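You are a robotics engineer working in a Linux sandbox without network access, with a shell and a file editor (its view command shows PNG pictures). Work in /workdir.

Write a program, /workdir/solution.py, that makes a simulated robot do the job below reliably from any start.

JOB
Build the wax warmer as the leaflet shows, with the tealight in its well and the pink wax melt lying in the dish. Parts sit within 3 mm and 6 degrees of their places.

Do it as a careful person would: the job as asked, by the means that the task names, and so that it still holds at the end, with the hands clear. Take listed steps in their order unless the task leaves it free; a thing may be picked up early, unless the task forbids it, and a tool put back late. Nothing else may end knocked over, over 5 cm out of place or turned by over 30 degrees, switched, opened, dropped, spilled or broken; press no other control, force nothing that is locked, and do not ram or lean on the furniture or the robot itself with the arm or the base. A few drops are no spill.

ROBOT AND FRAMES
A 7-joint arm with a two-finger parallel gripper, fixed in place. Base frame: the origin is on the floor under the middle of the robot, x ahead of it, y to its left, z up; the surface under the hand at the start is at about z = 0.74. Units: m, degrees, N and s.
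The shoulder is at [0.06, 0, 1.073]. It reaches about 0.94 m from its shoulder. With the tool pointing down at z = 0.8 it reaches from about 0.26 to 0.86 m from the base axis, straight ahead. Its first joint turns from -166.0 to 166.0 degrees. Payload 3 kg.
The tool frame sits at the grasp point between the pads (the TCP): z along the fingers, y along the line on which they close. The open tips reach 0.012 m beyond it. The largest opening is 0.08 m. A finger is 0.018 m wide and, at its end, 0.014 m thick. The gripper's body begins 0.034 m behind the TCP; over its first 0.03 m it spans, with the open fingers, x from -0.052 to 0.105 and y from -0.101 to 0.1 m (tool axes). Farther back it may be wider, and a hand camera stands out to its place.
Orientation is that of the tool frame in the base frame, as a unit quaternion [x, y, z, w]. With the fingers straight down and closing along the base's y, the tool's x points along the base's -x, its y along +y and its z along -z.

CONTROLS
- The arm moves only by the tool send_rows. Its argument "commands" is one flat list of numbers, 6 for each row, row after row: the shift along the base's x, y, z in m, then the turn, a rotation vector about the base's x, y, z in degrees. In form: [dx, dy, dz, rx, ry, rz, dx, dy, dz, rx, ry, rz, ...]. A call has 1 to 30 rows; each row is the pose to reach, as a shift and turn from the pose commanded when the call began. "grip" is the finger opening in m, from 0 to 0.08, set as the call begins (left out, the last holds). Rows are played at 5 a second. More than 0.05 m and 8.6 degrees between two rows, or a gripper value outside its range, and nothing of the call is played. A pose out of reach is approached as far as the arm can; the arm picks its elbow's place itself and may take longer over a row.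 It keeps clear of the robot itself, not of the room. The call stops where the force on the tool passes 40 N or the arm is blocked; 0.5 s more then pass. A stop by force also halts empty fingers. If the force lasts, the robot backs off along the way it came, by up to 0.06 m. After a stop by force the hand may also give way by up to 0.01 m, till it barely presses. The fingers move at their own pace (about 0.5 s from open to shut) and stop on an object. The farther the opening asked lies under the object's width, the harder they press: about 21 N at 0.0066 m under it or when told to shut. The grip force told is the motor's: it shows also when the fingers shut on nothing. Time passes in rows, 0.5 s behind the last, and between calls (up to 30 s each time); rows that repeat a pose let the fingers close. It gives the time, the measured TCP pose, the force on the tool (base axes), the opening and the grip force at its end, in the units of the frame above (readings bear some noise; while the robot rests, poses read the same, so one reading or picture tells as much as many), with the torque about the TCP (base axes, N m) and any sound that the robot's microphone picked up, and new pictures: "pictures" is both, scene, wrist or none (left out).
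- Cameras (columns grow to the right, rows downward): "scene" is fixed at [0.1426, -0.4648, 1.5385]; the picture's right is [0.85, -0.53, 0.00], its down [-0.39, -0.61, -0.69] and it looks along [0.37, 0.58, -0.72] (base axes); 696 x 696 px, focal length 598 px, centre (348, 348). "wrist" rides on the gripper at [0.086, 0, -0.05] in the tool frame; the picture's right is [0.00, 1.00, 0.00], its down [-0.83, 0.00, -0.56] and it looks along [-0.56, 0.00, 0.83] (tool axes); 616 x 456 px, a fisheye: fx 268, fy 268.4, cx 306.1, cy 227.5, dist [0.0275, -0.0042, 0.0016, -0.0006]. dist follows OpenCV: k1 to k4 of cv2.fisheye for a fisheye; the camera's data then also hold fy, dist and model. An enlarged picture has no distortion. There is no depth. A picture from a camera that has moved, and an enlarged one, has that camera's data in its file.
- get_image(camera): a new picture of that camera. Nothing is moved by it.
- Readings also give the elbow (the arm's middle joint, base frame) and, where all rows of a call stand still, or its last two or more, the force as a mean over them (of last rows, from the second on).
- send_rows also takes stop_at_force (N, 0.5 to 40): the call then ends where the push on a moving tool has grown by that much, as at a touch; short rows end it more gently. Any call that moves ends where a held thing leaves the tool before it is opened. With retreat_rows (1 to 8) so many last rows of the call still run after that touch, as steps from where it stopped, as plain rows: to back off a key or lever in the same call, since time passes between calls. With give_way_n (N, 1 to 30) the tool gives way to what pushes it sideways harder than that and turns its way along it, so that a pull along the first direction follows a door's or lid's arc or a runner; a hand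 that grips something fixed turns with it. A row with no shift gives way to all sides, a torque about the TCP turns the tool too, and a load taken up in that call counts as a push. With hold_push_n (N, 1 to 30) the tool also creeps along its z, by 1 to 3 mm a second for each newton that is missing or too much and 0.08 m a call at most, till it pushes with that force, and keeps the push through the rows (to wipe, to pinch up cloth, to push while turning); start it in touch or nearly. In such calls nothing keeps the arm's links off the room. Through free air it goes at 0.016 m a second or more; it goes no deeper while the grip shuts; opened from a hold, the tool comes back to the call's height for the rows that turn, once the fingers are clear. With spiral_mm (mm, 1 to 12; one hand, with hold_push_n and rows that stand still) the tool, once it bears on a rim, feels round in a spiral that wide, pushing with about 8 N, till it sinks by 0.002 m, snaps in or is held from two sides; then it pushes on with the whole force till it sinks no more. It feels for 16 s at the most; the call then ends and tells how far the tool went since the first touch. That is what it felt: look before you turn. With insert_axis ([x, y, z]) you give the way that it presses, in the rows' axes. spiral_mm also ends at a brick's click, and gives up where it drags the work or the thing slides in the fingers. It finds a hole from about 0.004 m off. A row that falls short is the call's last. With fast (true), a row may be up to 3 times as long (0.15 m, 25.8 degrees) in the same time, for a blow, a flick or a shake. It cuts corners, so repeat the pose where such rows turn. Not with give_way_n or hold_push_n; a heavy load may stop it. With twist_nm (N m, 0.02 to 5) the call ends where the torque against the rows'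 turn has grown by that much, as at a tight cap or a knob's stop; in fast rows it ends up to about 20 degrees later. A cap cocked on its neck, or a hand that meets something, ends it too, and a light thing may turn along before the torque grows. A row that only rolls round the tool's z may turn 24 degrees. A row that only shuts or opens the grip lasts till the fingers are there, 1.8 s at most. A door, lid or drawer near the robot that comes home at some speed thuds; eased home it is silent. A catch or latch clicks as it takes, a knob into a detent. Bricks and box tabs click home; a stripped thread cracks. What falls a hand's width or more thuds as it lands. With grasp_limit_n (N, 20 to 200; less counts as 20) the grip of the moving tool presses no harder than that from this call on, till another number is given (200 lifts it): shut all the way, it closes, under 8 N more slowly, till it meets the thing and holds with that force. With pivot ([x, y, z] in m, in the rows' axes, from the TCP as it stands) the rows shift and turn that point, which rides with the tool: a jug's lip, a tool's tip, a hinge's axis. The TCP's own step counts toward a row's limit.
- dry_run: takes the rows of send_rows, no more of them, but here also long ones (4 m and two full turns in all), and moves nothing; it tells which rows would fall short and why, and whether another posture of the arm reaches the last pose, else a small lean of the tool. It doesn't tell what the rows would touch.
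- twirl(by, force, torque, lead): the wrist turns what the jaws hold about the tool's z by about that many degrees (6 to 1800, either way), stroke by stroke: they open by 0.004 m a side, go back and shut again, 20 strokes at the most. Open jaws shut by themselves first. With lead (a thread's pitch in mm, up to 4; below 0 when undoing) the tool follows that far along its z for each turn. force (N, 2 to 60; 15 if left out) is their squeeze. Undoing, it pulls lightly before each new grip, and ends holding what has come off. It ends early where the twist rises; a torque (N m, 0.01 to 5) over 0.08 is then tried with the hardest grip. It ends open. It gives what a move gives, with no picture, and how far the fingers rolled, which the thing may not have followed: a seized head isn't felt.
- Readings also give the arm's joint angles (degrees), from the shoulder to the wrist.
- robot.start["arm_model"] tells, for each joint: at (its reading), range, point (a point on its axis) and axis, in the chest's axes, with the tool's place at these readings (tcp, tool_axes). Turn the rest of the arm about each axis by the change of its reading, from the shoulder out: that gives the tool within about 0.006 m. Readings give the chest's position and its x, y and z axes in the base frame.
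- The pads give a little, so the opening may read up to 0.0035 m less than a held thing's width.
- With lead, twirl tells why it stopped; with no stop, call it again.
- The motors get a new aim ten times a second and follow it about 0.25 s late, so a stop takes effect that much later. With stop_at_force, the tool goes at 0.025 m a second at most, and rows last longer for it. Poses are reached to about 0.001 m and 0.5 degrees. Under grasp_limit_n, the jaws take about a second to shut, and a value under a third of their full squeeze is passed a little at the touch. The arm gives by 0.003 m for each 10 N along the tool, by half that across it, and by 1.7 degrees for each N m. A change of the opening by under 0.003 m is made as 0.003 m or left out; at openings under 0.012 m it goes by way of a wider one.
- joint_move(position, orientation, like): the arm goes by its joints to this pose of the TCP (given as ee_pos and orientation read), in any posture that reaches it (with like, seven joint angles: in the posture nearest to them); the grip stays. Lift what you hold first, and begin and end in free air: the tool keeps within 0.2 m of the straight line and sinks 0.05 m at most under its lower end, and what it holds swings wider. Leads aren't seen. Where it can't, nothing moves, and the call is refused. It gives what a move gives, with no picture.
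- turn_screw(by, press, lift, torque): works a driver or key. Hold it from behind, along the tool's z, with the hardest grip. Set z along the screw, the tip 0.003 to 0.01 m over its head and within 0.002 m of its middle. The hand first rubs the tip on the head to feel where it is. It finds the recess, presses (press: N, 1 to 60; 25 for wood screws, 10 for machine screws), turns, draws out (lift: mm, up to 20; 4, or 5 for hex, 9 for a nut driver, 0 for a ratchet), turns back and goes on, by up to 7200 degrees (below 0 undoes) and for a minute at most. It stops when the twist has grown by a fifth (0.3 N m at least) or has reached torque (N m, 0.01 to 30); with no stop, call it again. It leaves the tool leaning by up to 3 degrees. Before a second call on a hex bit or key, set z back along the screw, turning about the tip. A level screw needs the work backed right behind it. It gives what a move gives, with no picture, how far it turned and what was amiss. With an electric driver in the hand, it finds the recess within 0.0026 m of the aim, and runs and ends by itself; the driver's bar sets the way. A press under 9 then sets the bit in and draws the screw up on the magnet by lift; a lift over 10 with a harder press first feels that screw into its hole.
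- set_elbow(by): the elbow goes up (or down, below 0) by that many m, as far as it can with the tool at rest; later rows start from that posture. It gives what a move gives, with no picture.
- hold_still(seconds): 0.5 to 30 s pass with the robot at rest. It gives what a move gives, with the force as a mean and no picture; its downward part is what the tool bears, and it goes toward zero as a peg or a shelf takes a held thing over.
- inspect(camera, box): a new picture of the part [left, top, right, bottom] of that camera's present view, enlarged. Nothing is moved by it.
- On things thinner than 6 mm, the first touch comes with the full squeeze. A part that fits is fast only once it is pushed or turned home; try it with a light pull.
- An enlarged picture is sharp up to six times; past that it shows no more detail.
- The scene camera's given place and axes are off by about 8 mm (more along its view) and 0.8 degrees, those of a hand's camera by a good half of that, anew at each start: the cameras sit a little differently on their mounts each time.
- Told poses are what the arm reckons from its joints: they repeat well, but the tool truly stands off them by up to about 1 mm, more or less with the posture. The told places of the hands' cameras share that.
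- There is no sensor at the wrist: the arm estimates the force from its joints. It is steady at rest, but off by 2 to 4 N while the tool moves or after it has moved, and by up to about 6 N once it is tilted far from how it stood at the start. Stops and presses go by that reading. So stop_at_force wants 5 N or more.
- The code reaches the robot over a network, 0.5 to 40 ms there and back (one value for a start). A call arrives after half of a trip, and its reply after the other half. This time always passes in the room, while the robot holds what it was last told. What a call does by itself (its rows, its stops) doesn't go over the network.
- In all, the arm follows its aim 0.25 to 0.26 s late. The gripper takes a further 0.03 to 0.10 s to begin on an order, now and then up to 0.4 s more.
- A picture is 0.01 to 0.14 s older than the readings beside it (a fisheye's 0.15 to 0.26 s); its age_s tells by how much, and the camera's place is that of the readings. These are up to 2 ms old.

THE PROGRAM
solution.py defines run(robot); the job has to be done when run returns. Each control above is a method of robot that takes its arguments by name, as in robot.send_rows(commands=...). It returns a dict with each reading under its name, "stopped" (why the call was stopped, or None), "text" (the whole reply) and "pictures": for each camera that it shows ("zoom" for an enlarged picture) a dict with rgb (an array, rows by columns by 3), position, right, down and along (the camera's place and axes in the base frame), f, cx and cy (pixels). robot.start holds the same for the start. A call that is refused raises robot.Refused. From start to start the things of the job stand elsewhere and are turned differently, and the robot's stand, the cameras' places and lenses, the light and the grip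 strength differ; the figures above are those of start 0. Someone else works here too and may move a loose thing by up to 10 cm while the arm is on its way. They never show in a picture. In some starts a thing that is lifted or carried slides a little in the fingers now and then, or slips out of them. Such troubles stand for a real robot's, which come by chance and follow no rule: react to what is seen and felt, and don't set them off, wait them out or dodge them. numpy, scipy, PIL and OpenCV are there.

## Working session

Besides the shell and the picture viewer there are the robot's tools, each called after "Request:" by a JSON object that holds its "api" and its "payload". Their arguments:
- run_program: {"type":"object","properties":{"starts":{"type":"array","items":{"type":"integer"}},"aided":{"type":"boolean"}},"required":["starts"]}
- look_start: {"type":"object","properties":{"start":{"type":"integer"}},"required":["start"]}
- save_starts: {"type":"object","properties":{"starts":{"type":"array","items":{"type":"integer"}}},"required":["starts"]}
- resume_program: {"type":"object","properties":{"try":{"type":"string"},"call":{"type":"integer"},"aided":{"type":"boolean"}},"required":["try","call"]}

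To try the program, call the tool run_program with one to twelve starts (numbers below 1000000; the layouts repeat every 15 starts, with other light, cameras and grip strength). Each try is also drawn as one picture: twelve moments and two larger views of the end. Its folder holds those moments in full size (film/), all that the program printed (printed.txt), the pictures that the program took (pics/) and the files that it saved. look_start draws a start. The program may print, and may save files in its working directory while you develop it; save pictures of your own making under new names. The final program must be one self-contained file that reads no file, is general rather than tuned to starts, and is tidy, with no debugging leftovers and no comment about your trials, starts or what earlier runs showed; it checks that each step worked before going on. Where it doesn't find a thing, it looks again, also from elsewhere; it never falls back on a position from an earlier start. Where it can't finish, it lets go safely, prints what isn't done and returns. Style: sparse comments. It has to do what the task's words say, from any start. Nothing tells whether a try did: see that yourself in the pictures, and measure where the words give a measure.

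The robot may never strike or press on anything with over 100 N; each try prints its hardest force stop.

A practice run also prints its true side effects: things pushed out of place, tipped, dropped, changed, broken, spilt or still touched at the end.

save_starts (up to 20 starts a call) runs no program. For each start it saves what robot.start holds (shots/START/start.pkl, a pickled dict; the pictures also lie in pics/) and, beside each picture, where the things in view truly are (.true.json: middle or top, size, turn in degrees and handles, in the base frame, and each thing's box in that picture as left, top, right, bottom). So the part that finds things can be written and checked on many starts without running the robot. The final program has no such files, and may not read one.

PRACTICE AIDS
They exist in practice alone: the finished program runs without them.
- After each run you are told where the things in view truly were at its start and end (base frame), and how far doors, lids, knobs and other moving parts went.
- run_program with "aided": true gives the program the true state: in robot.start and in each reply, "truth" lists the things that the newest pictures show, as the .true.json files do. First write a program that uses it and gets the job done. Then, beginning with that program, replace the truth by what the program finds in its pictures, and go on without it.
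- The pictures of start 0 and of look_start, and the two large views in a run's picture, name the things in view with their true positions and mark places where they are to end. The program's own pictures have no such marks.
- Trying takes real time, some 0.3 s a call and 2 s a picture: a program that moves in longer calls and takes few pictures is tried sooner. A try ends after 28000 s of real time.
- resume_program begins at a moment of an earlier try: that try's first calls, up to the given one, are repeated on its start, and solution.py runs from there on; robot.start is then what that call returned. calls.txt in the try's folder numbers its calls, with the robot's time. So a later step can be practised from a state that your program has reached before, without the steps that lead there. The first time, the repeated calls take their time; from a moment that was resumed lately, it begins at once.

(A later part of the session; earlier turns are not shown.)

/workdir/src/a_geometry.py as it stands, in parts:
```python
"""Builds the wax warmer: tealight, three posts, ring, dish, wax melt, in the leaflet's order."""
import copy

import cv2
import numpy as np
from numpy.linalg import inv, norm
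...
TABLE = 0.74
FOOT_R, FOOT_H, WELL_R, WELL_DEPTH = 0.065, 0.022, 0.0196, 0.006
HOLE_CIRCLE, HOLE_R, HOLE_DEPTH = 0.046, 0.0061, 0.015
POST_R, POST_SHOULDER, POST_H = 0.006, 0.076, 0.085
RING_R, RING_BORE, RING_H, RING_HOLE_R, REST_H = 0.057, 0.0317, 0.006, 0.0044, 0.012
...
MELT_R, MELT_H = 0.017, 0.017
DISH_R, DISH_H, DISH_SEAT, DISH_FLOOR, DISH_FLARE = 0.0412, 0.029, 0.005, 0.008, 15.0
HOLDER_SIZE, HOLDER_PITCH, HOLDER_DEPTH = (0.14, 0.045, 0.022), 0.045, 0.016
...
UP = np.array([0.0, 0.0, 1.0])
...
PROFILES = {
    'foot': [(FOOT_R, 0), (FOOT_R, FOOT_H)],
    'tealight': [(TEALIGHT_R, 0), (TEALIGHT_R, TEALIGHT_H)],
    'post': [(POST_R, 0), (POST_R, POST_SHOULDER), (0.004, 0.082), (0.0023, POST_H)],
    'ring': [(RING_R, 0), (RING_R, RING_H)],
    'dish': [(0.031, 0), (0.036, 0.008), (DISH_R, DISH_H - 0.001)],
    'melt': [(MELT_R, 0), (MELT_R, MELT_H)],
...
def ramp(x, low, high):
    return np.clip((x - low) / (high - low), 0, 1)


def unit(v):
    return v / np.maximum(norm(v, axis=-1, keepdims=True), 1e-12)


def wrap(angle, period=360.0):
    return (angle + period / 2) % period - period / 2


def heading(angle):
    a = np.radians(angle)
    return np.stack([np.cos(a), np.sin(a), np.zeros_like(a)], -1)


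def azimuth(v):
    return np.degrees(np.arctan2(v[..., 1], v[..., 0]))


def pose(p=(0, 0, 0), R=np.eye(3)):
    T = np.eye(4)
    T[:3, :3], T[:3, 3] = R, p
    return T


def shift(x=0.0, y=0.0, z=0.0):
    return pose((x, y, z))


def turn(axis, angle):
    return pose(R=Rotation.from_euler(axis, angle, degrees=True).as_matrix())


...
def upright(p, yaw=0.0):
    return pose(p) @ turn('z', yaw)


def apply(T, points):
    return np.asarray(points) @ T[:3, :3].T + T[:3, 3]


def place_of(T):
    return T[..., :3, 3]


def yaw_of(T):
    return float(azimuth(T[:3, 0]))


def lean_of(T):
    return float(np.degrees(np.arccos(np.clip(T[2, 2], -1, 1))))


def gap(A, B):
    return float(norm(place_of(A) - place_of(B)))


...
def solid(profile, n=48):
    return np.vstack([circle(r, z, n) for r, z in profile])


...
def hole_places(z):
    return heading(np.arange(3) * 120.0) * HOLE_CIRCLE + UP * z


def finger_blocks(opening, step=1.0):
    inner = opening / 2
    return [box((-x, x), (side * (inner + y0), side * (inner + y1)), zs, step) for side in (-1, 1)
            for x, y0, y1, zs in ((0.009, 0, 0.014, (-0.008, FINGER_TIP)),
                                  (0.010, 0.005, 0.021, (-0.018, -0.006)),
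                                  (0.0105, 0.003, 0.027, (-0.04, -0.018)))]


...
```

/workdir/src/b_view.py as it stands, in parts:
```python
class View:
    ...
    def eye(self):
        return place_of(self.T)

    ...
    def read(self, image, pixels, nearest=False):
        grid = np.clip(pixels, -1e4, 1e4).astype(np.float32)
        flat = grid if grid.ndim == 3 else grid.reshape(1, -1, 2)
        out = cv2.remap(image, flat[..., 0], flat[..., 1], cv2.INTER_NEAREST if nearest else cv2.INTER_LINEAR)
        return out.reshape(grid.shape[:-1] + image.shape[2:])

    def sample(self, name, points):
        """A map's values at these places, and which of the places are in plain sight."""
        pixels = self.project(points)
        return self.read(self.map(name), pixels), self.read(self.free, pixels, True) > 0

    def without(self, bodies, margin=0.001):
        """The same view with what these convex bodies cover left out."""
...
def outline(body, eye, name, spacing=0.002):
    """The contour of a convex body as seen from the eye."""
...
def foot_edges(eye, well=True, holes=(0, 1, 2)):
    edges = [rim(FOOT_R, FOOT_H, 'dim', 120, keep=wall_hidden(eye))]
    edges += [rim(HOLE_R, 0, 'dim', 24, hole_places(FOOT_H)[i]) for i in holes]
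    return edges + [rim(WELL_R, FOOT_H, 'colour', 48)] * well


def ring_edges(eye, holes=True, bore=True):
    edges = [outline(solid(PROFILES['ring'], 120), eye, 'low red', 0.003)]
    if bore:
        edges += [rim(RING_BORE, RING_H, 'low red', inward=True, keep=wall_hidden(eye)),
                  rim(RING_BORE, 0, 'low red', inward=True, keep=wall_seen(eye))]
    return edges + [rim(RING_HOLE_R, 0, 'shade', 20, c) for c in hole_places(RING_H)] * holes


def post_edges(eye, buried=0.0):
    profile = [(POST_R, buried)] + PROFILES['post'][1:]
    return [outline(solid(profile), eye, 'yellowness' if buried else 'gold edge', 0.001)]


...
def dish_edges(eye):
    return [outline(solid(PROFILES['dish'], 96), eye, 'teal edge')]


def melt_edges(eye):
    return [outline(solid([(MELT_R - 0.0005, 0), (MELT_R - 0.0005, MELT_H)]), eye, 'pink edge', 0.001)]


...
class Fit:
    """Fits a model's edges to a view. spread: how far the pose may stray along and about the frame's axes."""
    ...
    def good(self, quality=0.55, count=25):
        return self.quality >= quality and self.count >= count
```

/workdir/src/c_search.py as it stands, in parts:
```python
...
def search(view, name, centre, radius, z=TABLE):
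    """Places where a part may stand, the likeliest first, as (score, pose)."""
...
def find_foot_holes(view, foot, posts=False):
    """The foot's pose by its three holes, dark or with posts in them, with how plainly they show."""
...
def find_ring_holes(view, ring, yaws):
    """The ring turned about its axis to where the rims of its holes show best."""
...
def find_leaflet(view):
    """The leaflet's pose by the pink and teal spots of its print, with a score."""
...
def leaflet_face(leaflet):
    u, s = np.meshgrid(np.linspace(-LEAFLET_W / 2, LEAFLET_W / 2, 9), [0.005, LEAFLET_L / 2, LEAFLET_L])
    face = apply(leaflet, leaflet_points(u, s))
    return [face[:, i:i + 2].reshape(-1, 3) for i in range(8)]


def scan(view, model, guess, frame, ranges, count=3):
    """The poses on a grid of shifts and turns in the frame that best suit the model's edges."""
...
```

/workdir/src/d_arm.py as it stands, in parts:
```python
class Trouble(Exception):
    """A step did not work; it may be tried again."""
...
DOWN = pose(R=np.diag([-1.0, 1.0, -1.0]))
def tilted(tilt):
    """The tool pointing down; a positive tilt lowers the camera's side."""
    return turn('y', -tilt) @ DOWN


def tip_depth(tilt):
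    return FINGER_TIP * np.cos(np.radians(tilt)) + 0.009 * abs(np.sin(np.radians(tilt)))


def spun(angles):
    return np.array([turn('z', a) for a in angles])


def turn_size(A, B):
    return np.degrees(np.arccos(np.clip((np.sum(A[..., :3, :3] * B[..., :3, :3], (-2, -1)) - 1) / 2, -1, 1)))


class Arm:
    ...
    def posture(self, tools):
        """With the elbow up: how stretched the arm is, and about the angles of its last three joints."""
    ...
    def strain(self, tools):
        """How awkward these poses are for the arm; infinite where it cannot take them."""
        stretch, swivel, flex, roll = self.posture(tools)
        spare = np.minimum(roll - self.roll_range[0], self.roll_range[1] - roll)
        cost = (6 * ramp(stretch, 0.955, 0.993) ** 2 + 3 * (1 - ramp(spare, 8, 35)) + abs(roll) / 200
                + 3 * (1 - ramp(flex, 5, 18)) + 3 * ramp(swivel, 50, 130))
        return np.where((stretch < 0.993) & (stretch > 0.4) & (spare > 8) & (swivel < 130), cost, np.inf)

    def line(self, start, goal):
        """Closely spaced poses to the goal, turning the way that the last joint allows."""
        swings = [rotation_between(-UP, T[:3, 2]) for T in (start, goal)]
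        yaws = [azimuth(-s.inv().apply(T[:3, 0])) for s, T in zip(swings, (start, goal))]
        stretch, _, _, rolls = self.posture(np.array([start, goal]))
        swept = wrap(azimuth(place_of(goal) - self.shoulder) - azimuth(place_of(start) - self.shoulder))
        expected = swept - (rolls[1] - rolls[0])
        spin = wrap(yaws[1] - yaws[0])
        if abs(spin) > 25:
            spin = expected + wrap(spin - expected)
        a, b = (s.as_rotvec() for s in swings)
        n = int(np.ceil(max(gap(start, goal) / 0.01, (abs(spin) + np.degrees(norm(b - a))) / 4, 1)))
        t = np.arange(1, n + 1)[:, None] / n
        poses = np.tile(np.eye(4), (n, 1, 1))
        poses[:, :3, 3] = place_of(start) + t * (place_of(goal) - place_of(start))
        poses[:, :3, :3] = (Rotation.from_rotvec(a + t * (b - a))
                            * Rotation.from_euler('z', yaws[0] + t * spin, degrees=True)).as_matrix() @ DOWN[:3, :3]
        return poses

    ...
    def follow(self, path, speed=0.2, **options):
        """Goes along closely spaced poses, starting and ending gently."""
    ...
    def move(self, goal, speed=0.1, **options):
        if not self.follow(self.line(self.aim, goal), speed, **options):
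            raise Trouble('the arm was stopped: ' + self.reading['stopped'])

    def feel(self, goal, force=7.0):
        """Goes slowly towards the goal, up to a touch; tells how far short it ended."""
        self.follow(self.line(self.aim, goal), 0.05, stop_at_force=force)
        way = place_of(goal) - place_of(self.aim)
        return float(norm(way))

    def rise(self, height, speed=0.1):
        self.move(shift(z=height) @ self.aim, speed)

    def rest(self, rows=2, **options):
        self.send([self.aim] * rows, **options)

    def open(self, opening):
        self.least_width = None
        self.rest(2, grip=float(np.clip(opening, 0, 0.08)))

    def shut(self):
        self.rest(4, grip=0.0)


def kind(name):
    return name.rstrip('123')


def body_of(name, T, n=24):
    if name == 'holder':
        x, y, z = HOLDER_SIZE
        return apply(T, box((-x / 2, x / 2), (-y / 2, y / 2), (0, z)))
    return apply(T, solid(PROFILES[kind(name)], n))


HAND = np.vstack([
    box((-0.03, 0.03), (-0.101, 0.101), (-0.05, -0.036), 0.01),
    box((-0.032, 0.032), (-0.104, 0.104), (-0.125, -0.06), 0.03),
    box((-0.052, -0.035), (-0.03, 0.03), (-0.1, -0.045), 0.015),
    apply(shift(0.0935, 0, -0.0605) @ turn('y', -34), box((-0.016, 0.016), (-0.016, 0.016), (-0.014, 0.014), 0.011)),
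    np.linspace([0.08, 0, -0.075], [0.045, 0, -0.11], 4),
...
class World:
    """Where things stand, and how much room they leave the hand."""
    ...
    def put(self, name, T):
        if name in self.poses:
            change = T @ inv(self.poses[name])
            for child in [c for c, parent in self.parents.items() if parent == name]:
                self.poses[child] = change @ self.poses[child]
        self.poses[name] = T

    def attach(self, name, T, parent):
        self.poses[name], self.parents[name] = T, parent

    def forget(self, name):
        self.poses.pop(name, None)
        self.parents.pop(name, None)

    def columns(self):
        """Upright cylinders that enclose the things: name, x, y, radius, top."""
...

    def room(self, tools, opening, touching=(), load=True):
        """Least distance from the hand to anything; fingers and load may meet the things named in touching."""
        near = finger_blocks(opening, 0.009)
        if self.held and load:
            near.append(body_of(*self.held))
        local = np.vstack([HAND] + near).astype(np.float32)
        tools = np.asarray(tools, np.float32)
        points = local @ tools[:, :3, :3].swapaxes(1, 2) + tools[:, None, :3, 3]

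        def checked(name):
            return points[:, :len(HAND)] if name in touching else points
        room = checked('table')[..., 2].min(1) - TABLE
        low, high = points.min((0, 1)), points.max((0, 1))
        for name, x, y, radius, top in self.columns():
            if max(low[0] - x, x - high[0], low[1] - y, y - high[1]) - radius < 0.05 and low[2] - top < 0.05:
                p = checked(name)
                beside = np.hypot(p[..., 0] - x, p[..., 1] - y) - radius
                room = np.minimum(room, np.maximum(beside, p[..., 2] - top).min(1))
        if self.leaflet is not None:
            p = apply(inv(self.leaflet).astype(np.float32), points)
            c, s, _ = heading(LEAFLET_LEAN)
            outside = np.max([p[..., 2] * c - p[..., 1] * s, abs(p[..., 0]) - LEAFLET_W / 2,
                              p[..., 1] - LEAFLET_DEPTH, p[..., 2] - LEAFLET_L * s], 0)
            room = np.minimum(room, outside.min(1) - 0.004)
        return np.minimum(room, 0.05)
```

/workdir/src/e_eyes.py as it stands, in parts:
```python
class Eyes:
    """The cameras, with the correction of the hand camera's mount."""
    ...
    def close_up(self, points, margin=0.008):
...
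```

View /workdir/a.png

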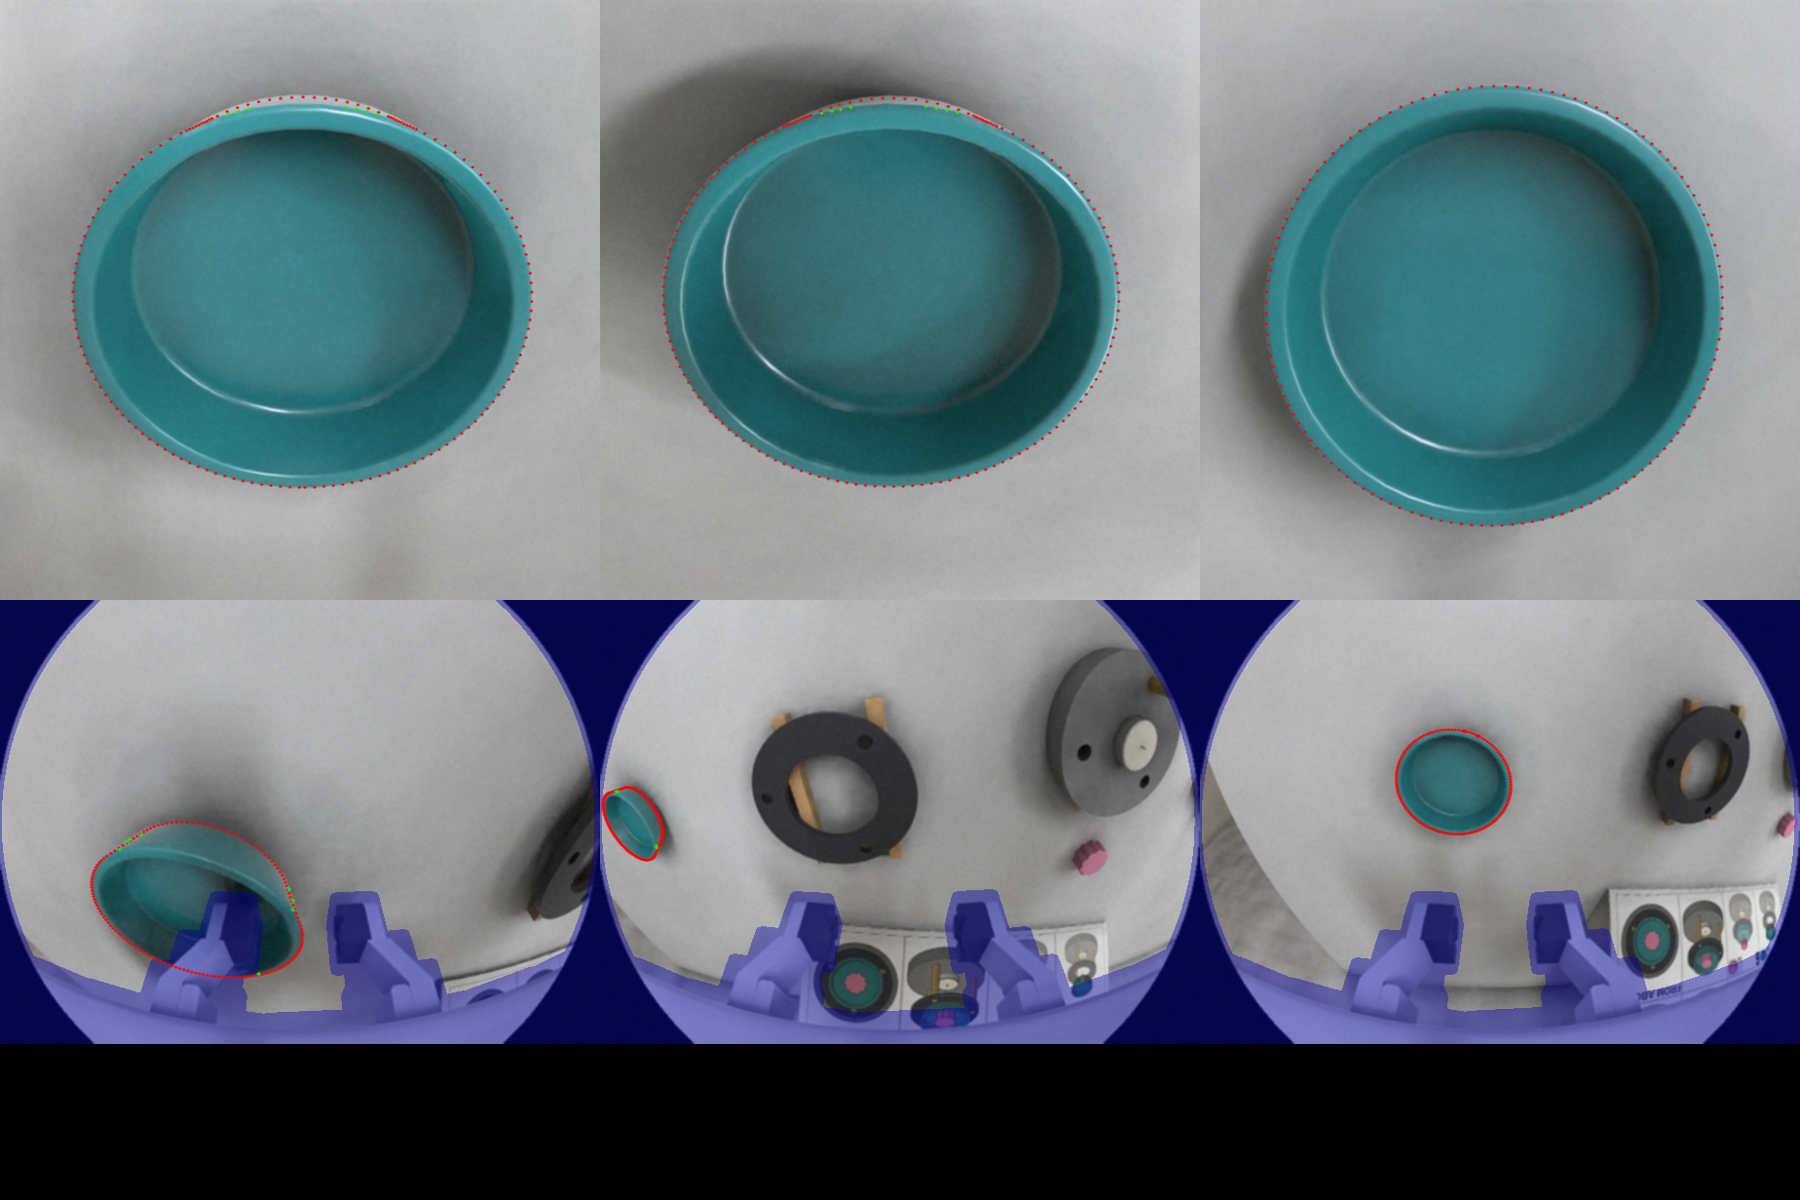

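View /workdir/b.png

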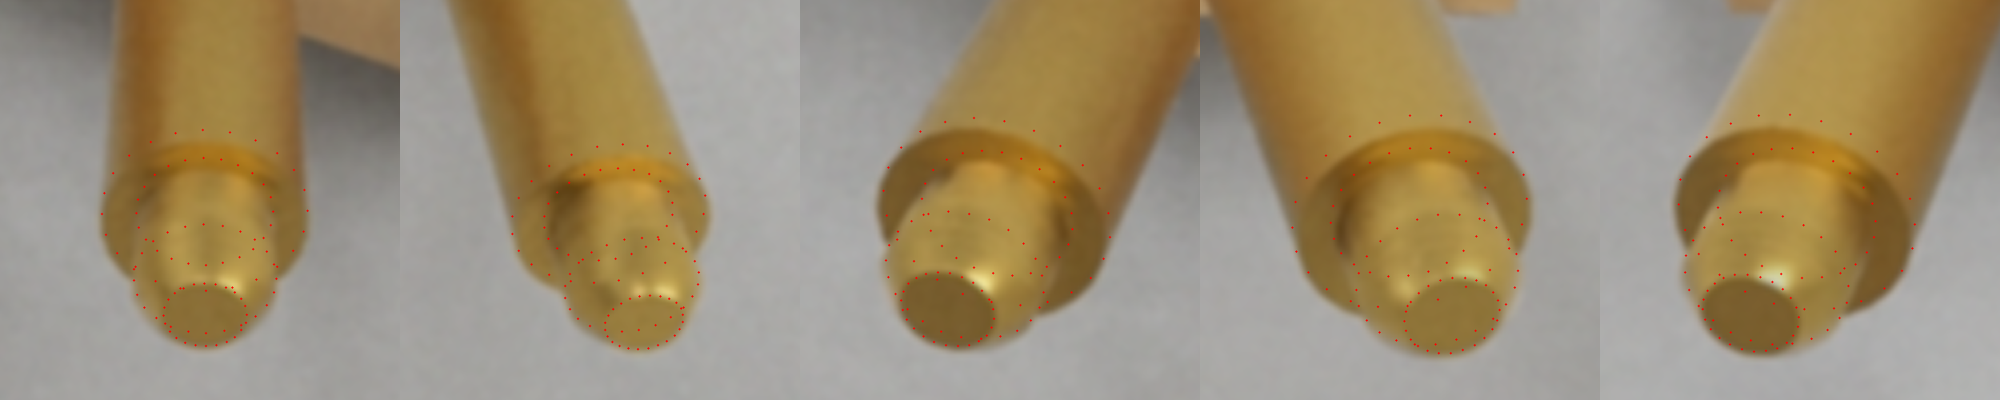

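```bash
cd /workdir; python3 - <<'E'
import re
def sub(f,a,b,n=1):
    s=open(f).read(); assert a in s,(f,a); open(f,'w').write(s.replace(a,b))
sub('src/a_geometry.py',"POST_R, POST_SHOULDER, POST_H = 0.006, 0.076, 0.085","POST_R, POST_SHOULDER, POST_H = 0.006, 0.077, 0.085")
sub('src/a_geometry.py',"DISH_R, DISH_H, DISH_SEAT, DISH_FLOOR, DISH_FLARE = 0.0412, 0.029, 0.005, 0.008, 15.0","DISH_R, DISH_H, DISH_SEAT, DISH_FLOOR, DISH_FLARE = 0.0413, 0.029, 0.006, 0.009, 15.0")
sub('src/a_geometry.py',"'dish': [(0.031, 0), (0.036, 0.008), (DISH_R, DISH_H - 0.001)],","'dish': [(0.031, 0), (0.0357, 0.008), (DISH_R, DISH_H - 0.001), (DISH_R - 0.0006, DISH_H)],")
sub('src/b_view.py',"""    profile = [(POST_R, buried)] + PROFILES['post'][1:]
    return [outline(solid(profile), eye, 'yellowness' if buried else 'gold edge', 0.001)]
""","""    *edge, name = outline(solid([(POST_R, buried)] + PROFILES['post'][1:]), eye, 'gold edge', 0.001)
    real = abs(edge[0][:, 2] - (POST_SHOULDER + 0.0025)) > 0.0022
    return [tuple(part[real] for part in edge) + (name,)]
""")
sub('src/b_view.py',"outline(solid(PROFILES['dish'], 96), eye, 'teal edge')","outline(solid(PROFILES['dish'][1:], 96), eye, 'teal edge')")
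sub('src/b_view.py',"solid([(MELT_R - 0.0005, 0), (MELT_R - 0.0005, MELT_H)])","solid([(MELT_R - 0.0007, 0), (MELT_R - 0.0007, MELT_H)])")
sub('src/d_arm.py',"stretch, _, _, rolls = self.posture(np.array([start, goal]))","rolls = self.posture(np.array([start, goal]))[3]")
E
cat > src/f_job.py <<'E'


ORDER = ['tealight', 'post1', 'post2', 'post3', 'ring', 'dish', 'melt']
LOOSE = ['foot', 'holder', 'tealight', 'ring', 'dish', 'melt']

# edges, edge tolerance, opening to take it, opening to let go, widths when held, what carries it, how deep it goes in
Part = namedtuple('Part', 'edges tolerance opening release widths support depth')
PARTS = {
    'tealight': Part(tealight_edges, 0.0005, 0.06, 0.048, (0.032, 0.041), 'foot', WELL_DEPTH),
    'post': Part(post_edges, 0.0007, 0.034, 0.03, (0.008, 0.015), 'foot', HOLE_DEPTH),
    'ring': Part(ring_edges, 0.0005, 0.044, 0.038, (0.02, 0.031), 'foot', POST_H - POST_SHOULDER),
    'dish': Part(dish_edges, 0.0005, 0.024, 0.016, (0.002, 0.012), 'ring', DISH_SEAT),
    'melt': Part(melt_edges, 0.0012, 0.056, 0.039, (0.027, 0.037), 'dish', DISH_H - DISH_FLOOR),
}
LEVEL = [0.01, 0.01, 0.0002, 0.1, 0.1, 6.0]
HOVER = 0.08


def grip_pose(name, tilt, side=1, deep=True):
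    """The tool's pose in the frame of the part that it holds."""
    if name == 'ring':
        return shift(0, side * (RING_R + RING_BORE) / 2, tip_depth(tilt) + (-0.007 if deep else 0.0012)) @ tilted(tilt)
    if name == 'dish':
        return shift(0, side * 0.0393, DISH_H - 0.0015) @ turn('x', -side * DISH_FLARE) @ tilted(tilt)
    tips = {'tealight': WELL_DEPTH + 0.002, 'post': 0.05, 'melt': 0.006}[kind(name)]
    return shift(z=tips + tip_depth(tilt)) @ tilted(tilt)


def at_height(T, z):
    return shift(z=z - T[2, 3]) @ T


class Builder:
    def __init__(self, robot):
        self.robot = robot
        self.arm = Arm(robot)
        self.eyes = Eyes(robot, self.arm)
        self.world = World()
        self.done = []
        self.holes = {}
        self.wood = None

    # Getting about

    def cost(self, tools, opening, touching=(), rise=0.0):
        cost = self.arm.strain(tools) + self.arm.strain(shift(z=rise) @ tools) / 2
        usable = np.isfinite(cost)
        if usable.any():
            room = self.world.room(tools[usable], opening, touching, load=False)
            cost[usable] += np.where(room > 0.002, 5 * (1 - ramp(room, 0.002, 0.03)) ** 2, np.inf)
        return cost

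    def turning(self, tools):
        return abs(self.arm.posture(tools)[3] - self.arm.posture(self.arm.aim)[3])

    def travel(self, goal):
        """Goes up, over and down, drawing back towards the robot where the way is tight."""
        arm, start = self.arm, self.arm.aim
        hang = max(self.world.hang(T, arm.opening) for T in (start, goal))
        floor = max(self.world.tallest(start, goal) + 0.02 + hang, min(start[2, 3], goal[2, 3]))
        ends = self.world.room(np.array([at_height(T, max(floor, T[2, 3])) for T in (start, goal)]), arm.opening)
        wanted = min(0.018, ends.min() - 0.002)

        def drawn_back(T, by):
            out = (place_of(T) - arm.shoulder) * [1, 1, 0]
            return pose(-unit(out) * np.clip(norm(out) - 0.34, 0, by)) @ T
        best = -np.inf, None
        for up, first, last in sorted(itertools.product((0, 0.05, 0.12), (0, 0.06, 0.15), (0, 0.06, 0.15)), key=sum):
            a, b = (at_height(T, max(floor + up, T[2, 3])) for T in (start, goal))
            stops = [start, a, drawn_back(a, first), drawn_back(b, last), b, goal]
            legs = [arm.line(*pair) for pair in zip(stops, stops[1:])]
            path = np.concatenate(legs)
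            room = self.world.room(np.concatenate(legs[1:4]), arm.opening).min()
            room -= 0.002 * np.sum(np.isinf(arm.strain(path)))
            best = max(best, (room, path), key=lambda option: option[0])
            if room >= wanted:
                break
        if best[0] < min(wanted, 0.0):
            raise Trouble('no clear way')
        if not arm.follow(best[1], 0.15 if self.world.held else 0.22):
            raise Trouble('the arm was stopped: ' + arm.reading['stopped'])

    def viewpoints(self, point, distance):
        tilts = np.repeat([0, -12, 12, -25, 25], 24)
        tools = np.concatenate([pose(point) @ spun(np.arange(0, 360, 15)) @ tilted(t) @ shift(z=-distance)
                                for t in tilts[::24]])
        return tools, self.cost(tools, self.arm.opening) + abs(tilts) / 20

    def look_at(self, point, distance=0.11, roll=None):
        tools, cost = self.viewpoints(point, distance)
        cost += self.turning(tools) / 90 if roll is None else abs(self.arm.posture(tools)[3] - roll) / 10
        if np.isinf(cost.min()):
            raise Trouble('no place to look from')
        self.travel(tools[cost.argmin()])

    # Finding things

    def survey(self, names):
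        """Looks over the table from three places and with the fixed camera."""
        world, arm = self.world, self.arm
        scene = self.eyes.scene()
        middle = scene.eye + scene.T[:3, 2] * (TABLE - scene.eye[2]) / scene.T[2, 2]
        sightings = [find_leaflet(scene)]
        if world.leaflet is None and sightings[0][0] > 0.5:
            world.leaflet = sightings[0][1]
        angles = azimuth(middle) + np.array([-28, 0, 28])
        views = []
        for angle in angles if azimuth(place_of(arm.aim)) < angles[1] else angles[::-1]:
            self.travel(upright(heading(angle) * 0.45 + UP * 1.03, angle) @ DOWN)
            views.append(self.eyes.wide())
            sightings.append(find_leaflet(views[-1]))
        self.eyes.table_colour = views[1].table_colour
        score, leaflet = max(sightings[1:], key=lambda s: s[0])
        if score > 0.6:
            world.leaflet = leaflet
        faces = [] if world.leaflet is None else leaflet_face(world.leaflet)
        views = [view.without(faces, 0.005) for view in views + [scene]]
        for name in names:
            found = [(score, T, view) for view in views for score, T in search(view, name, middle, 0.62)
                     if 0.25 < norm(T[:2, 3]) < 1.0]
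            if found:
                votes = [sum(s for s, other, _ in found if gap(T, other) < 0.04) for _, T, _ in found]
                agreed = [f for f, vote in zip(found, votes) if vote > max(votes) - 1e-6]
                self.note(name, min(agreed, key=lambda f: norm(place_of(f[1]) - f[2].eye))[1])
        return views[:-1]

    def note(self, name, T):
        """Takes down a thing's pose, keeping count of which hole or slot is which."""
        world = self.world
        period = {'holder': 180, 'foot': 120, 'ring': 120}.get(name)
        if period and name in world.poses:
            T = T @ turn('z', period * round(wrap(yaw_of(world.poses[name]) - yaw_of(T)) / period))
        new = name not in world.poses
        world.put(name, T)
        if name == 'holder' and new:
            for i in range(3):
                slot = shift((i - 1) * HOLDER_PITCH, 0, HOLDER_SIZE[2] - HOLDER_DEPTH)
                world.attach(f'post{i + 1}', T @ slot, 'holder')

    def unblocked(self, view, name):
        """The view without the taller things and the load, which may hide part of this one."""
        world = self.world
        top = body_of(name, world.poses[name])[:, 2].max()
        bodies = [body_of(n, T) for n, T in world.poses.items() if n not in (name, 'rest')]
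        bodies = [b for b in bodies if b[:, 2].max() > top - 0.002]
        if world.held:
            bodies.append(body_of(world.held[0], self.arm.tool @ world.held[1]))
        return view.without(bodies, 0.002)

    def fit(self, name, view, guess, reach=0.005):
        if name == 'foot':
            free = [i for i in range(3) if i not in self.holes.values()]
            return Fit(view, lambda eye: foot_edges(eye, not self.done, free), guess, LEVEL, reach)
        if name == 'holder':
            return Fit(view, holder_edges, guess, LEVEL, reach, tolerance=0.001)
        if name == 'ring':
            spread = np.add(LEVEL, [0, 0, 0.004, 1, 1, 0])
            rough = Fit(view, lambda eye: ring_edges(eye, holes=False), guess, spread, reach)
            turned = find_ring_holes(view, rough.T, np.arange(-60, 60, 1.0))
            return Fit(view, ring_edges, turned, spread, 0.002)
        part = PARTS[name]
        return Fit(view, part.edges, guess, LEVEL, reach, tolerance=part.tolerance)

    def measure(self, name):
        """Measures a thing from where the hand is, also if it has been moved; tells whether it was found."""
        last = self.world.poses[name]

        def close_look(guess, reach):
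            view = self.unblocked(self.eyes.close_up(body_of(name, guess), 0.006 + reach), name)
            fit = self.fit(name, view, guess, reach)
            if fit.good(0.6):
                self.note(name, fit.T)
            return fit.good(0.6)
        if close_look(last, 0.005):
            return True
        wide = self.unblocked(self.eyes.wide(), name)
        for _, guess in search(wide, name, place_of(last), 0.14, last[2, 3]):
            if name == 'foot':
                guess = find_foot_holes(wide, guess, bool(self.holes))[1]
            if close_look(self.fit(name, wide, guess, 0.008).T, 0.005):
                return True
        return False

    def find(self, name):
        """Goes and measures a thing, looking again from elsewhere if need be."""
        for attempt in range(4):
            if name in self.world.poses:
                top = body_of(name, self.world.poses[name])[:, 2].max()
                self.look_at(np.r_[self.world.poses[name][:2, 3], top], 0.12 + 0.04 * (attempt % 2))
                if self.measure(name):
                    return
            if attempt % 2 == 0:
                self.survey([name])
        raise Trouble(f'the {name} was not found')

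    def calibrate(self, far_views):
        """Measures the foot from all sides, which shows how the hand camera really sits."""
        for _ in range(3):
            fits = []
            for roll in (70, -10, -90, -170):
                self.look_at(place_of(self.world.poses['foot']) + UP * FOOT_H, 0.11, roll)
                wide = self.unblocked(self.eyes.wide(), 'foot')
                for _, guess in search(wide, 'foot', place_of(self.world.poses['foot']), 0.14)[:1]:
                    guess = find_foot_holes(wide, guess)[1]
                    view = self.unblocked(self.eyes.close_up(body_of('foot', guess)), 'foot')
                    fit = Fit(view, foot_edges, guess, [0.01, 0.01, 0.005, 0.5, 0.5, 6])
                    if fit.good(0.6, 60):
                        fits = [f for f in fits if gap(f.T, fit.T) < 0.02] + [fit]
                        self.note('foot', upright(np.r_[fit.T[:2, 3], TABLE], yaw_of(fit.T)))
            if len(fits) >= 3:
                far = [Fit(view, foot_edges, fits[-1].T, [0.01, 0.01, 0.005, 0.5, 0.5, 1], 0.008) for view in far_views]
                foot, slack = self.eyes.calibrate([f for f in far if f.good(0.6, 60)] + fits)
                self.note('foot', foot)
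                if slack < 0.002:
                    return
            far_views = self.survey(['foot'])
        raise Trouble('the foot could not be measured')

    def measure_load(self):
        name, grip = self.world.held
        part, tool = PARTS[kind(name)], self.arm.tool
        view = self.eyes.close_up(body_of(name, tool @ grip), 0.01)
        spread = [0.002, 0.0005, 0.003, 3, 5, 2]
        fit = Fit(view, part.edges, tool @ grip, spread, 0.004, tool, part.tolerance)
        if not fit.good(0.7):
            view = self.eyes.wide()
            ranges = [np.arange(-0.012, 0.0121, 0.002), [0], np.arange(-0.008, 0.0161, 0.002), [0], np.arange(-40, 41, 4), [0]]
            fit = max([Fit(view, part.edges, T, spread, 0.003, tool, part.tolerance)
                       for T in [tool @ grip, *scan(view, part.edges, tool @ grip, tool, ranges)]], key=lambda f: f.count)
        if fit.good(0.5):
            self.world.held = name, inv(tool) @ fit.T
        return fit.good(0.5)

    # Planning

    def seats(self, name):
        poses = self.world.poses
        if kind(name) == 'post':
            free = [i for i in range(3) if i not in self.holes.values()]
            places = apply(poses['foot'], hole_places(FOOT_H - HOLE_DEPTH))
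            hole = max(free, key=lambda i: norm(places[i, :2]))
            return upright(places[hole]), hole
        support = poses[PARTS[name].support]
        height = {'tealight': FOOT_H - WELL_DEPTH, 'ring': FOOT_H - HOLE_DEPTH + POST_SHOULDER,
                  'dish': RING_H - DISH_SEAT, 'melt': DISH_FLOOR}[name]
        return upright(place_of(support) + UP * height, yaw_of(support)), None

    def spins(self, name, T, grip):
        """Tool poses that hold a round part at T, the first one facing as the tool now does."""
        now = azimuth(self.arm.aim[:3, 1]) - azimuth((T @ inv(grip))[:3, 1])
        return T @ spun(now + np.arange(0, 360, 10.0)) @ inv(grip)

    def placings(self, name, grip):
        part, seat = PARTS[kind(name)], self.seats(name)[0]
        tools = seat @ spun([0, 120, 240]) @ inv(grip) if name == 'ring' else self.spins(name, seat, grip)
        touching = {'tealight': ['foot'], 'post': ['foot']}.get(kind(name), self.done)
        return tools, self.cost(tools, part.release, touching, part.depth + 0.04)

    def plan(self, name):
        """The best pose to take a part in, and the one to set it down in."""
        T, part = self.world.poses[name], PARTS[kind(name)]
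        touching = [name, 'table', 'rest', self.world.parents.get(name)]
        best = np.inf, None, None
        for tilt, side in itertools.product((0, 10, -10, 19, -20, -30), (1, -1) if name in ('ring', 'dish') else (1,)):
            extra = abs(tilt) / 12
            if extra >= best[0]:
                break
            grip = inv(grip_pose(name, tilt, side))
            picks = self.spins(name, T, grip)
            cost = np.full(len(picks), extra)
            if name == 'ring':
                shallow = self.wood_under(picks, part.opening) | (T[2, 3] < TABLE + 0.009)
                picks[shallow] = picks[shallow] @ grip @ grip_pose(name, tilt, side, deep=False)
                cost += 3 * shallow
            cost += self.cost(picks, part.opening, touching, HOVER) + np.minimum(self.turning(picks) / 20, 0.4)
            places, costs = (None, None) if name == 'ring' else self.placings(name, grip)
            for pick, first in zip(picks, cost):
                if first < best[0]:
                    if name == 'ring':
                        places, costs = self.placings(name, inv(pick) @ T)
                    total = first + costs + abs(self.arm.posture(places)[3] - self.arm.posture(pick)[3]) / 150
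                    if total.min() < best[0]:
                        best = total.min(), pick, places[total.argmin()]
        if best[1] is None:
            raise Trouble(f'the {kind(name)} cannot be reached')
        return best[1:]

    def wood_under(self, tools, opening):
        """Whether fingers that reach below the ring would meet its wooden rest."""
        if self.wood is None:
            return np.zeros(len(tools), bool)
        x, y = np.meshgrid(np.linspace(-0.014, 0.014, 8), np.linspace(0.013, opening / 2 + 0.018, 10))
        prints = np.vstack([np.c_[x.ravel(), side * y.ravel(), np.zeros(x.size)] for side in (-1, 1)])
        points = prints @ tools[:, :3, :3].swapaxes(1, 2) + tools[:, None, :3, 3]
        points[..., 2] = TABLE + REST_H - 0.002
        return self.wood.sample('wood', points)[0].sum(1) > 2

    # Handling

    def pick(self, name):
        arm, world, part = self.arm, self.world, PARTS[kind(name)]
        thing = world.parents[name] if world.parents.get(name) == 'holder' else name
        if thing not in world.poses:
            self.find(thing)
        arm.open(part.opening)
        pick, _ = self.plan(name)
        for _ in range(6):
            self.travel(shift(z=HOVER) @ pick)
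            if not self.measure(thing):
                self.find(thing)
            if name == 'ring':
                self.wood = self.eyes.wide()
            pick, place = self.plan(name)
            if gap(shift(z=HOVER) @ pick, arm.aim) > 0.02 or turn_size(pick, arm.aim) > 5:
                continue
            T = world.poses[name]
            above = body_of(name, T)[:, 2].max() + 0.008 + world.hang(pick, part.opening)
            arm.move(at_height(pick, above))
            if self.measure(thing) and gap(world.poses[name], T) < 0.004:
                pick = pose((place_of(world.poses[name]) - place_of(T)) * [1, 1, 0]) @ pick
                break
            pick, _ = self.plan(name)
        else:
            raise Trouble(f'the {kind(name)} would not stay in one place')
        arm.move(at_height(pick, above))
        if arm.feel(pick) > 0.002:
            raise Trouble(f'the fingers met something on the way to the {kind(name)}')
        arm.shut()
        if not part.widths[0] < arm.opening < part.widths[1]:
            raise Trouble(f'the fingers did not close on the {kind(name)}')
        world.held = name, inv(pick) @ world.poses[name]
        if name == 'ring' and world.poses[name][2, 3] > TABLE + 0.009:
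            world.put('rest', world.poses[name])
        world.forget(name)
        arm.least_width = part.widths[0] * 0.7
        arm.rise(0.025, 0.04)
        return place

    def place(self, name, goal):
        arm, world, part = self.arm, self.world, PARTS[kind(name)]
        for _ in range(6):
            self.travel(shift(z=part.depth + 0.03) @ goal)
            if not self.measure(part.support):
                self.find(part.support)
            self.measure_load()
            tools, cost = self.placings(name, world.held[1])
            cost += self.turning(tools) / 20
            if np.isinf(cost.min()):
                raise Trouble(f'the place for the {kind(name)} cannot be reached')
            goal = tools[cost.argmin()]
            if gap(shift(z=part.depth + 0.03) @ goal, arm.aim) > 0.02 or turn_size(goal, arm.aim) > 8:
                continue
            arm.move(shift(z=part.depth + 0.008) @ goal, 0.05)
            self.measure(part.support)
            self.measure_load()
            tools, _ = self.placings(name, world.held[1])
            goal = tools[turn_size(tools, arm.aim).argmin()]
            if gap(shift(z=part.depth + 0.008) @ goal, arm.aim) < 0.004:
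                break
        else:
            raise Trouble(f'the {kind(name)} could not be lined up')
        arm.move(shift(z=part.depth + 0.004) @ goal, 0.05)
        arm.feel(shift(z=-0.003) @ goal)
        if arm.tool[2, 3] - goal[2, 3] > min(0.004, part.depth / 2) and kind(name) in ('tealight', 'post'):
            arm.rest(3, hold_push_n=8, spiral_mm=3, insert_axis=[0, 0, -1])
        if arm.tool[2, 3] - goal[2, 3] > min(0.006, part.depth * 0.7):
            raise Trouble(f'the {kind(name)} did not go in')
        seat, hole = self.seats(name)
        arm.open(part.release)
        world.held = None
        world.attach(name, seat, 'foot')
        if hole is not None:
            self.holes[name] = hole
        top = body_of(name, seat)[:, 2].max()
        arm.move(at_height(arm.aim, top + 0.045), 0.08)

    def seated(self, name):
        """Whether the picture shows the part in its place."""
        seat, part = self.world.poses[name], PARTS[kind(name)]
        view = self.eyes.close_up(body_of(name, seat))
        model = (lambda eye: post_edges(eye, HOLE_DEPTH)) if kind(name) == 'post' else part.edges
        spread = [0.0005, 0.0005, 0.004, 1, 1, 1] if kind(name) == 'post' else [0.003, 0.003, 0.002, 3, 3, 3]
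        fit = Fit(view, model, seat, spread, 0.004, tolerance=part.tolerance)
        return fit.good(0.5) and gap(fit.T, seat) < 0.0025 and lean_of(fit.T) < 4

    def build(self):
        self.calibrate(self.survey(LOOSE))
        for name in ORDER:
            self.place(name, self.pick(name))
            if not self.seated(name):
                print('not seated', name)
            self.done.append(name)
        self.arm.rise(0.08)


def run(robot):
    Builder(robot).build()
E
python3 - <<'E'
def sub(f,a,b,n=1):
    s=open(f).read(); assert a in s,(f,a); open(f,'w').write(s.replace(a,b))
sub('/workdir/src/a_geometry.py',"import copy\n","import copy\nimport itertools\nfrom collections import namedtuple\n")
sub('/workdir/src/d_arm.py',"    def room(self, tools,","""    def tallest(self, start, goal):
        \"\"\"The highest top near the way between two poses.\"\"\"
        way = np.linspace(start[:2, 3], goal[:2, 3], 20)
        return max([top for _, x, y, radius, top in self.columns() if norm(way - [x, y], axis=1).min() < radius + 0.15],
                   default=TABLE + FOOT_H)

    def hang(self, tool, opening):
        \"\"\"How far the hand and its load reach below the grasp point.\"\"\"
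        load = [body_of(*self.held)] if self.held else []
        return -float((np.vstack([HAND] + finger_blocks(opening) + load) @ tool[2, :3]).min())

    def room(self, tools,""")
E
cat > dev/tail.py <<'E'


# ---- development tracing ----
import pickle as _pk, sys as _sys, traceback as _tb, time as _time
np.set_printoptions(precision=1, suppress=True, linewidth=200)
_LOG=[]; _FITS=[]
def _mm(T): return '%s lean %.1f yaw %.0f'%(place_of(T)*1e3,lean_of(T),yaw_of(T))
def _things(r):
    t=r.get('truth')
    return [] if not t else (t['things'] if isinstance(t,dict) else t)
class _Rec:
    def __init__(s,r): s.r=r; s.start=r.start; s.Refused=r.Refused; s.keep('start',{},r.start); s.truth={}
    def keep(s,n,k,rep):
        c=dict(rep); c['pictures']={a:{x:y for x,y in p.items() if x!='rgb'} for a,p in rep.get('pictures',{}).items()}
        _LOG.append((n,k,c))
    def __getattr__(s,n):
        f=getattr(s.r,n)
        def g(**k):
            rep=f(**k); s.keep(n,k,rep)
            if n=='send_rows':
                o={a:b for a,b in k.items() if a!='commands'}
                ex=[l for l in rep['text'].split('\n') if l.split(':')[0] not in('time','ee_pos','orientation','wrist_force','ft_torque','grip_width','finger_force','joint angles','elbow','chest position','chest axes',"joints allow a turn about the tool's z of") and 'mean' not in l and not l.startswith('truth')]
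                print('  #%d t%.0f rows%d'%(len(_LOG)-1,rep['time'],len(k['commands'])//6),o or '',np.array(rep['ee_pos'])*1e3,'F',np.array(rep['wrist_force']),'w%.1f'%(rep['grip_width']*1e3),' | '.join(ex)[:260])
            elif n not in('inspect','get_image'): print('  #%d'%(len(_LOG)-1),n,k)
            return rep
        return g
_fit0=Fit.__init__
def _fit(s,view,model,guess,*a,**k):
    _fit0(s,view,model,guess,*a,**k)
    who=_sys._getframe(1).f_code.co_name
    fr=k.get('frame',a[2] if len(a)>2 else None)
    rel='' if fr is None else ' inhand d%s r%s'%((place_of(inv(fr)@s.T)-place_of(inv(fr)@guess))*1e3,Rotation.from_matrix((inv(fr)@s.T@inv(guess)@fr)[:3,:3]).as_rotvec(degrees=True))
    print('    fit%d @%d %s %s %s q%.2f n%d %s d%s%s'%(len(_FITS),len(_LOG)-1,who,model.__name__,'zoom' if view.dist is None else 'wide',s.quality,s.count,_mm(s.T),(place_of(s.T)-place_of(guess))*1e3,rel))
    _FITS.append(_DRAW(s,view,model) if '_DRAW' in globals() else None)
Fit.__init__=_fit
def _wrap(cls,n):
    f=getattr(cls,n)
    def g(s,*a,**k):
        print(n,[x for x in a if isinstance(x,(str,list)) and not (isinstance(x,list) and x and not isinstance(x[0],str))])
        r=f(s,*a,**k)
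        if n=='survey': print('   ',{a:np.round(place_of(T)*1e3).tolist() for a,T in s.world.poses.items()},'leaflet',None if s.world.leaflet is None else _mm(s.world.leaflet))
        if n=='calibrate': print('    mount',place_of(s.eyes.mount)*1e3,Rotation.from_matrix(s.eyes.mount[:3,:3]).as_rotvec(degrees=True)*10,_mm(s.world.poses['foot']))
        if n in('seated',): print('    ->',r)
        return r
    setattr(cls,n,g)
for _n in ('survey','calibrate','find','pick','place','seated','recover','put_down','find_lost'):
    if hasattr(Builder,_n): _wrap(Builder,_n)
_run=run
def run(robot):
    t0=_time.process_time()
    try: _run(_Rec(robot))
    except Exception: print(_tb.format_exc())
    finally:
        if '_DRAW' not in globals(): _pk.dump(_LOG,open('log.pkl','wb'))
        print('cpu %.0f calls %d'%(_time.process_time()-t0,len(_LOG)))
E
cat > build.sh <<'E'
#!/bin/bash
cd /workdir; cat src/*.py > solution.py
[ "$1" = final ] || cat dev/tail.py >> solution.py
python3 -c "import ast;ast.parse(open('solution.py').read())" && wc -l solution.py
E
chmod +x build.sh; ./build.sh; cat runs/004_start7/calls.txt | head -12; ls runs/004_start7/pics | head
```

```text
1393 solution.py
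1 2.5 s send_rows
2 3.3 s send_rows
3 4.0 s send_rows
4 5.7 s send_rows
5 6.4 s send_rows
6 7.1 s send_rows
7 7.8 s send_rows
8 8.6 s send_rows
9 9.3 s send_rows
10 10.0 s send_rows
11 10.7 s send_rows
12 11.6 s send_rows
000_scene.json
000_scene.png
000_wrist.json
000_wrist.png
015_wrist.json
015_wrist.png
018_wrist.json
018_wrist.png
019_zoom.json
019_zoom.png
```

Request:
{"api": "run_program", "payload": {"starts": [7], "aided": true}}

```text
start 7: the program ran to its end; ended at 230 s after 182 calls; force stops 0; side effects: none; picture: runs/007_start7/film.png
truly, at the start (base frame, m): warmer foot middle [0.576, -0.024, 0.751], turned 78.0 degrees; brass post middle [0.635, 0.256, 0.788], turned -113.0 degrees; brass post middle [0.618, 0.215, 0.788], turned -113.0 degrees; brass post middle [0.6, 0.173, 0.788], turned -113.0 degrees; tealight middle [0.494, 0.122, 0.748], turned 150.0 degrees; dish ring middle [0.63, -0.237, 0.755], turned -63.0 degrees; wax dish middle [0.645, -0.461, 0.755], turned -57.0 degrees; wax melt middle [0.699, -0.001, 0.748], turned 44.0 degrees; ring rest middle [0.63, -0.237, 0.746], turned -83.0 degrees
truly, at the end (base frame, m): warmer foot middle [0.576, -0.024, 0.751], turned 78.0 degrees; brass post middle [0.531, -0.014, 0.789], turned -143.0 degrees; brass post middle [0.607, 0.01, 0.789], turned -127.0 degrees; tealight middle [0.576, -0.024, 0.764], turned 130.0 degrees; dish ring middle [0.576, -0.024, 0.827], turned -42.0 degrees; wax dish middle [0.575, -0.025, 0.836], turned -46.0 degrees; wax melt middle [0.575, -0.024, 0.841], turned -11.0 degrees; ring rest middle [0.63, -0.237, 0.746], turned -83.0 degrees; post holder middle [0.618, 0.215, 0.751], turned -113.0 degrees; leaflet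 middle [0.911, -0.098, 0.873], turned -98.0 degrees
 0.8 759.6] F [ 0.2  0.1 -0.3] w32.8 
  #159 t212 rows8  [700.7   0.1 784.2] F [ 0.8 -0.9 -0.5] w32.8 
place ['melt']
  #160 t216 rows15  [578.1 -22.6 902.1] F [ 2.2  0.6 -0.1] w32.8 
    fit64 @161 fit dish_edges zoom q0.00 n0 [573.7 -23.2 824.1] lean 0.0 yaw 36 d[-3.7 -0.2 -0.1]
    fit65 @162 fit dish_edges wide q1.00 n91 [573.7 -23.3 824.1] lean 0.0 yaw -2 d[-6.5  3.  -0.1]
    fit66 @163 fit dish_edges zoom q0.00 n0 [573.9 -23.2 823.9] lean 0.0 yaw -15 d[ 0.1  0.1 -0.1]
find ['dish']
  #164 t218 rows7  [578.2 -23.3 973.3] F [1.4 0.7 0. ] w32.8 
    fit67 @165 fit dish_edges zoom q1.00 n130 [574.6 -23.1 824.1] lean 0.0 yaw 49 d[-2.9 -0.1 -0.1]
    fit68 @166 measure_load melt_edges zoom q0.90 n79 [579.1 -22.8 954.7] lean 5.0 yaw -58 d[-2.5  0.6  0.4] inhand d[ 2.5  0.6 -0.4] r[-0.1  5.   0.1]
  #167 t220 rows7  [575.8 -24.  901.8] F [ 2.2  1.2 -0.8] w32.8 
    fit69 @168 fit dish_edges zoom q0.36 n42 [573.5 -23.2 824. ] lean 0.0 yaw 48 d[-1.1 -0.1 -0.1]
    fit70 @169 fit dish_edges wide q0.92 n105 [574.1 -23.2 824. ] lean 0.0 yaw 7 d[-10.6   6.2  -0.1]
    fit71 @170 fit dish_edges zoom q0.90 n104 [574.1 -23.3 823.9] lean 0.0 yaw 2 d[ 0.  -0.1 -0.1]
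    fit72 @171 measure_load melt_edges zoom q0.89 n78 [575.3 -23.6 883.2] lean 1.2 yaw -58 d[ 0.3 -0.2  0.1] inhand d[-0.3 -0.2 -0.1] r[ 1.4 -0.  -0. ]
  #172 t222 rows7  [575.  -23.8 879. ] F [0.9 0.1 0.8] w32.8 
    fit73 @173 fit dish_edges zoom q0.32 n29 [574.4 -23.1 823.9] lean 0.0 yaw -6 d[0.2 0.1 0. ]
    fit74 @174 fit dish_edges wide q0.86 n79 [573.2 -23.2 823.8] lean 0.0 yaw -0 d[ 0.4  1.3 -0.1]
    fit75 @175 fit dish_edges zoom q0.63 n58 [574.1 -23.2 823.7] lean 0.0 yaw 4 d[ 0.9 -0.  -0.1]
    fit76 @176 measure_load melt_edges zoom q0.88 n78 [574.5 -22.9 860.3] lean 0.6 yaw -58 d[-0.1  0.2 -0.2] inhand d[0.1 0.2 0.2] r[ 0.5  0.2 -0.2]
  #177 t224 rows3  [574.8 -23.7 874.9] F [ 2.8 -2.3  1.7] w32.8 
  #178 t226 rows5 {'stop_at_force': 7.0} [575.6 -24.3 852.8] F [ 1.7 -0.6 -0.3] w32.8 stopped in row 5: the force on the tool changed by as much as was asked; the commanded pose now lies on the row's line, as far along as the tool got
  #179 t226 rows2 {'grip': 0.039} [575.6 -24.2 852.9] F [ 1.7 -0.6  0.3] w38.6 
  #180 t228 rows7  [575.1 -23.7 895.2] F [3.3 0.9 0.2] w38.6 
seated ['melt']
    fit77 @181 seated melt_edges zoom q0.84 n114 [574.1 -24.3 834.3] lean 6.4 yaw 5 d[ 0.1 -1.   1.7]
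    -> False
not seated melt
  #182 t230 rows8  [575.4 -24.1 975.2] F [ 1.5  0.9 -1.6] w38.6 
cpu 14 calls 183
```

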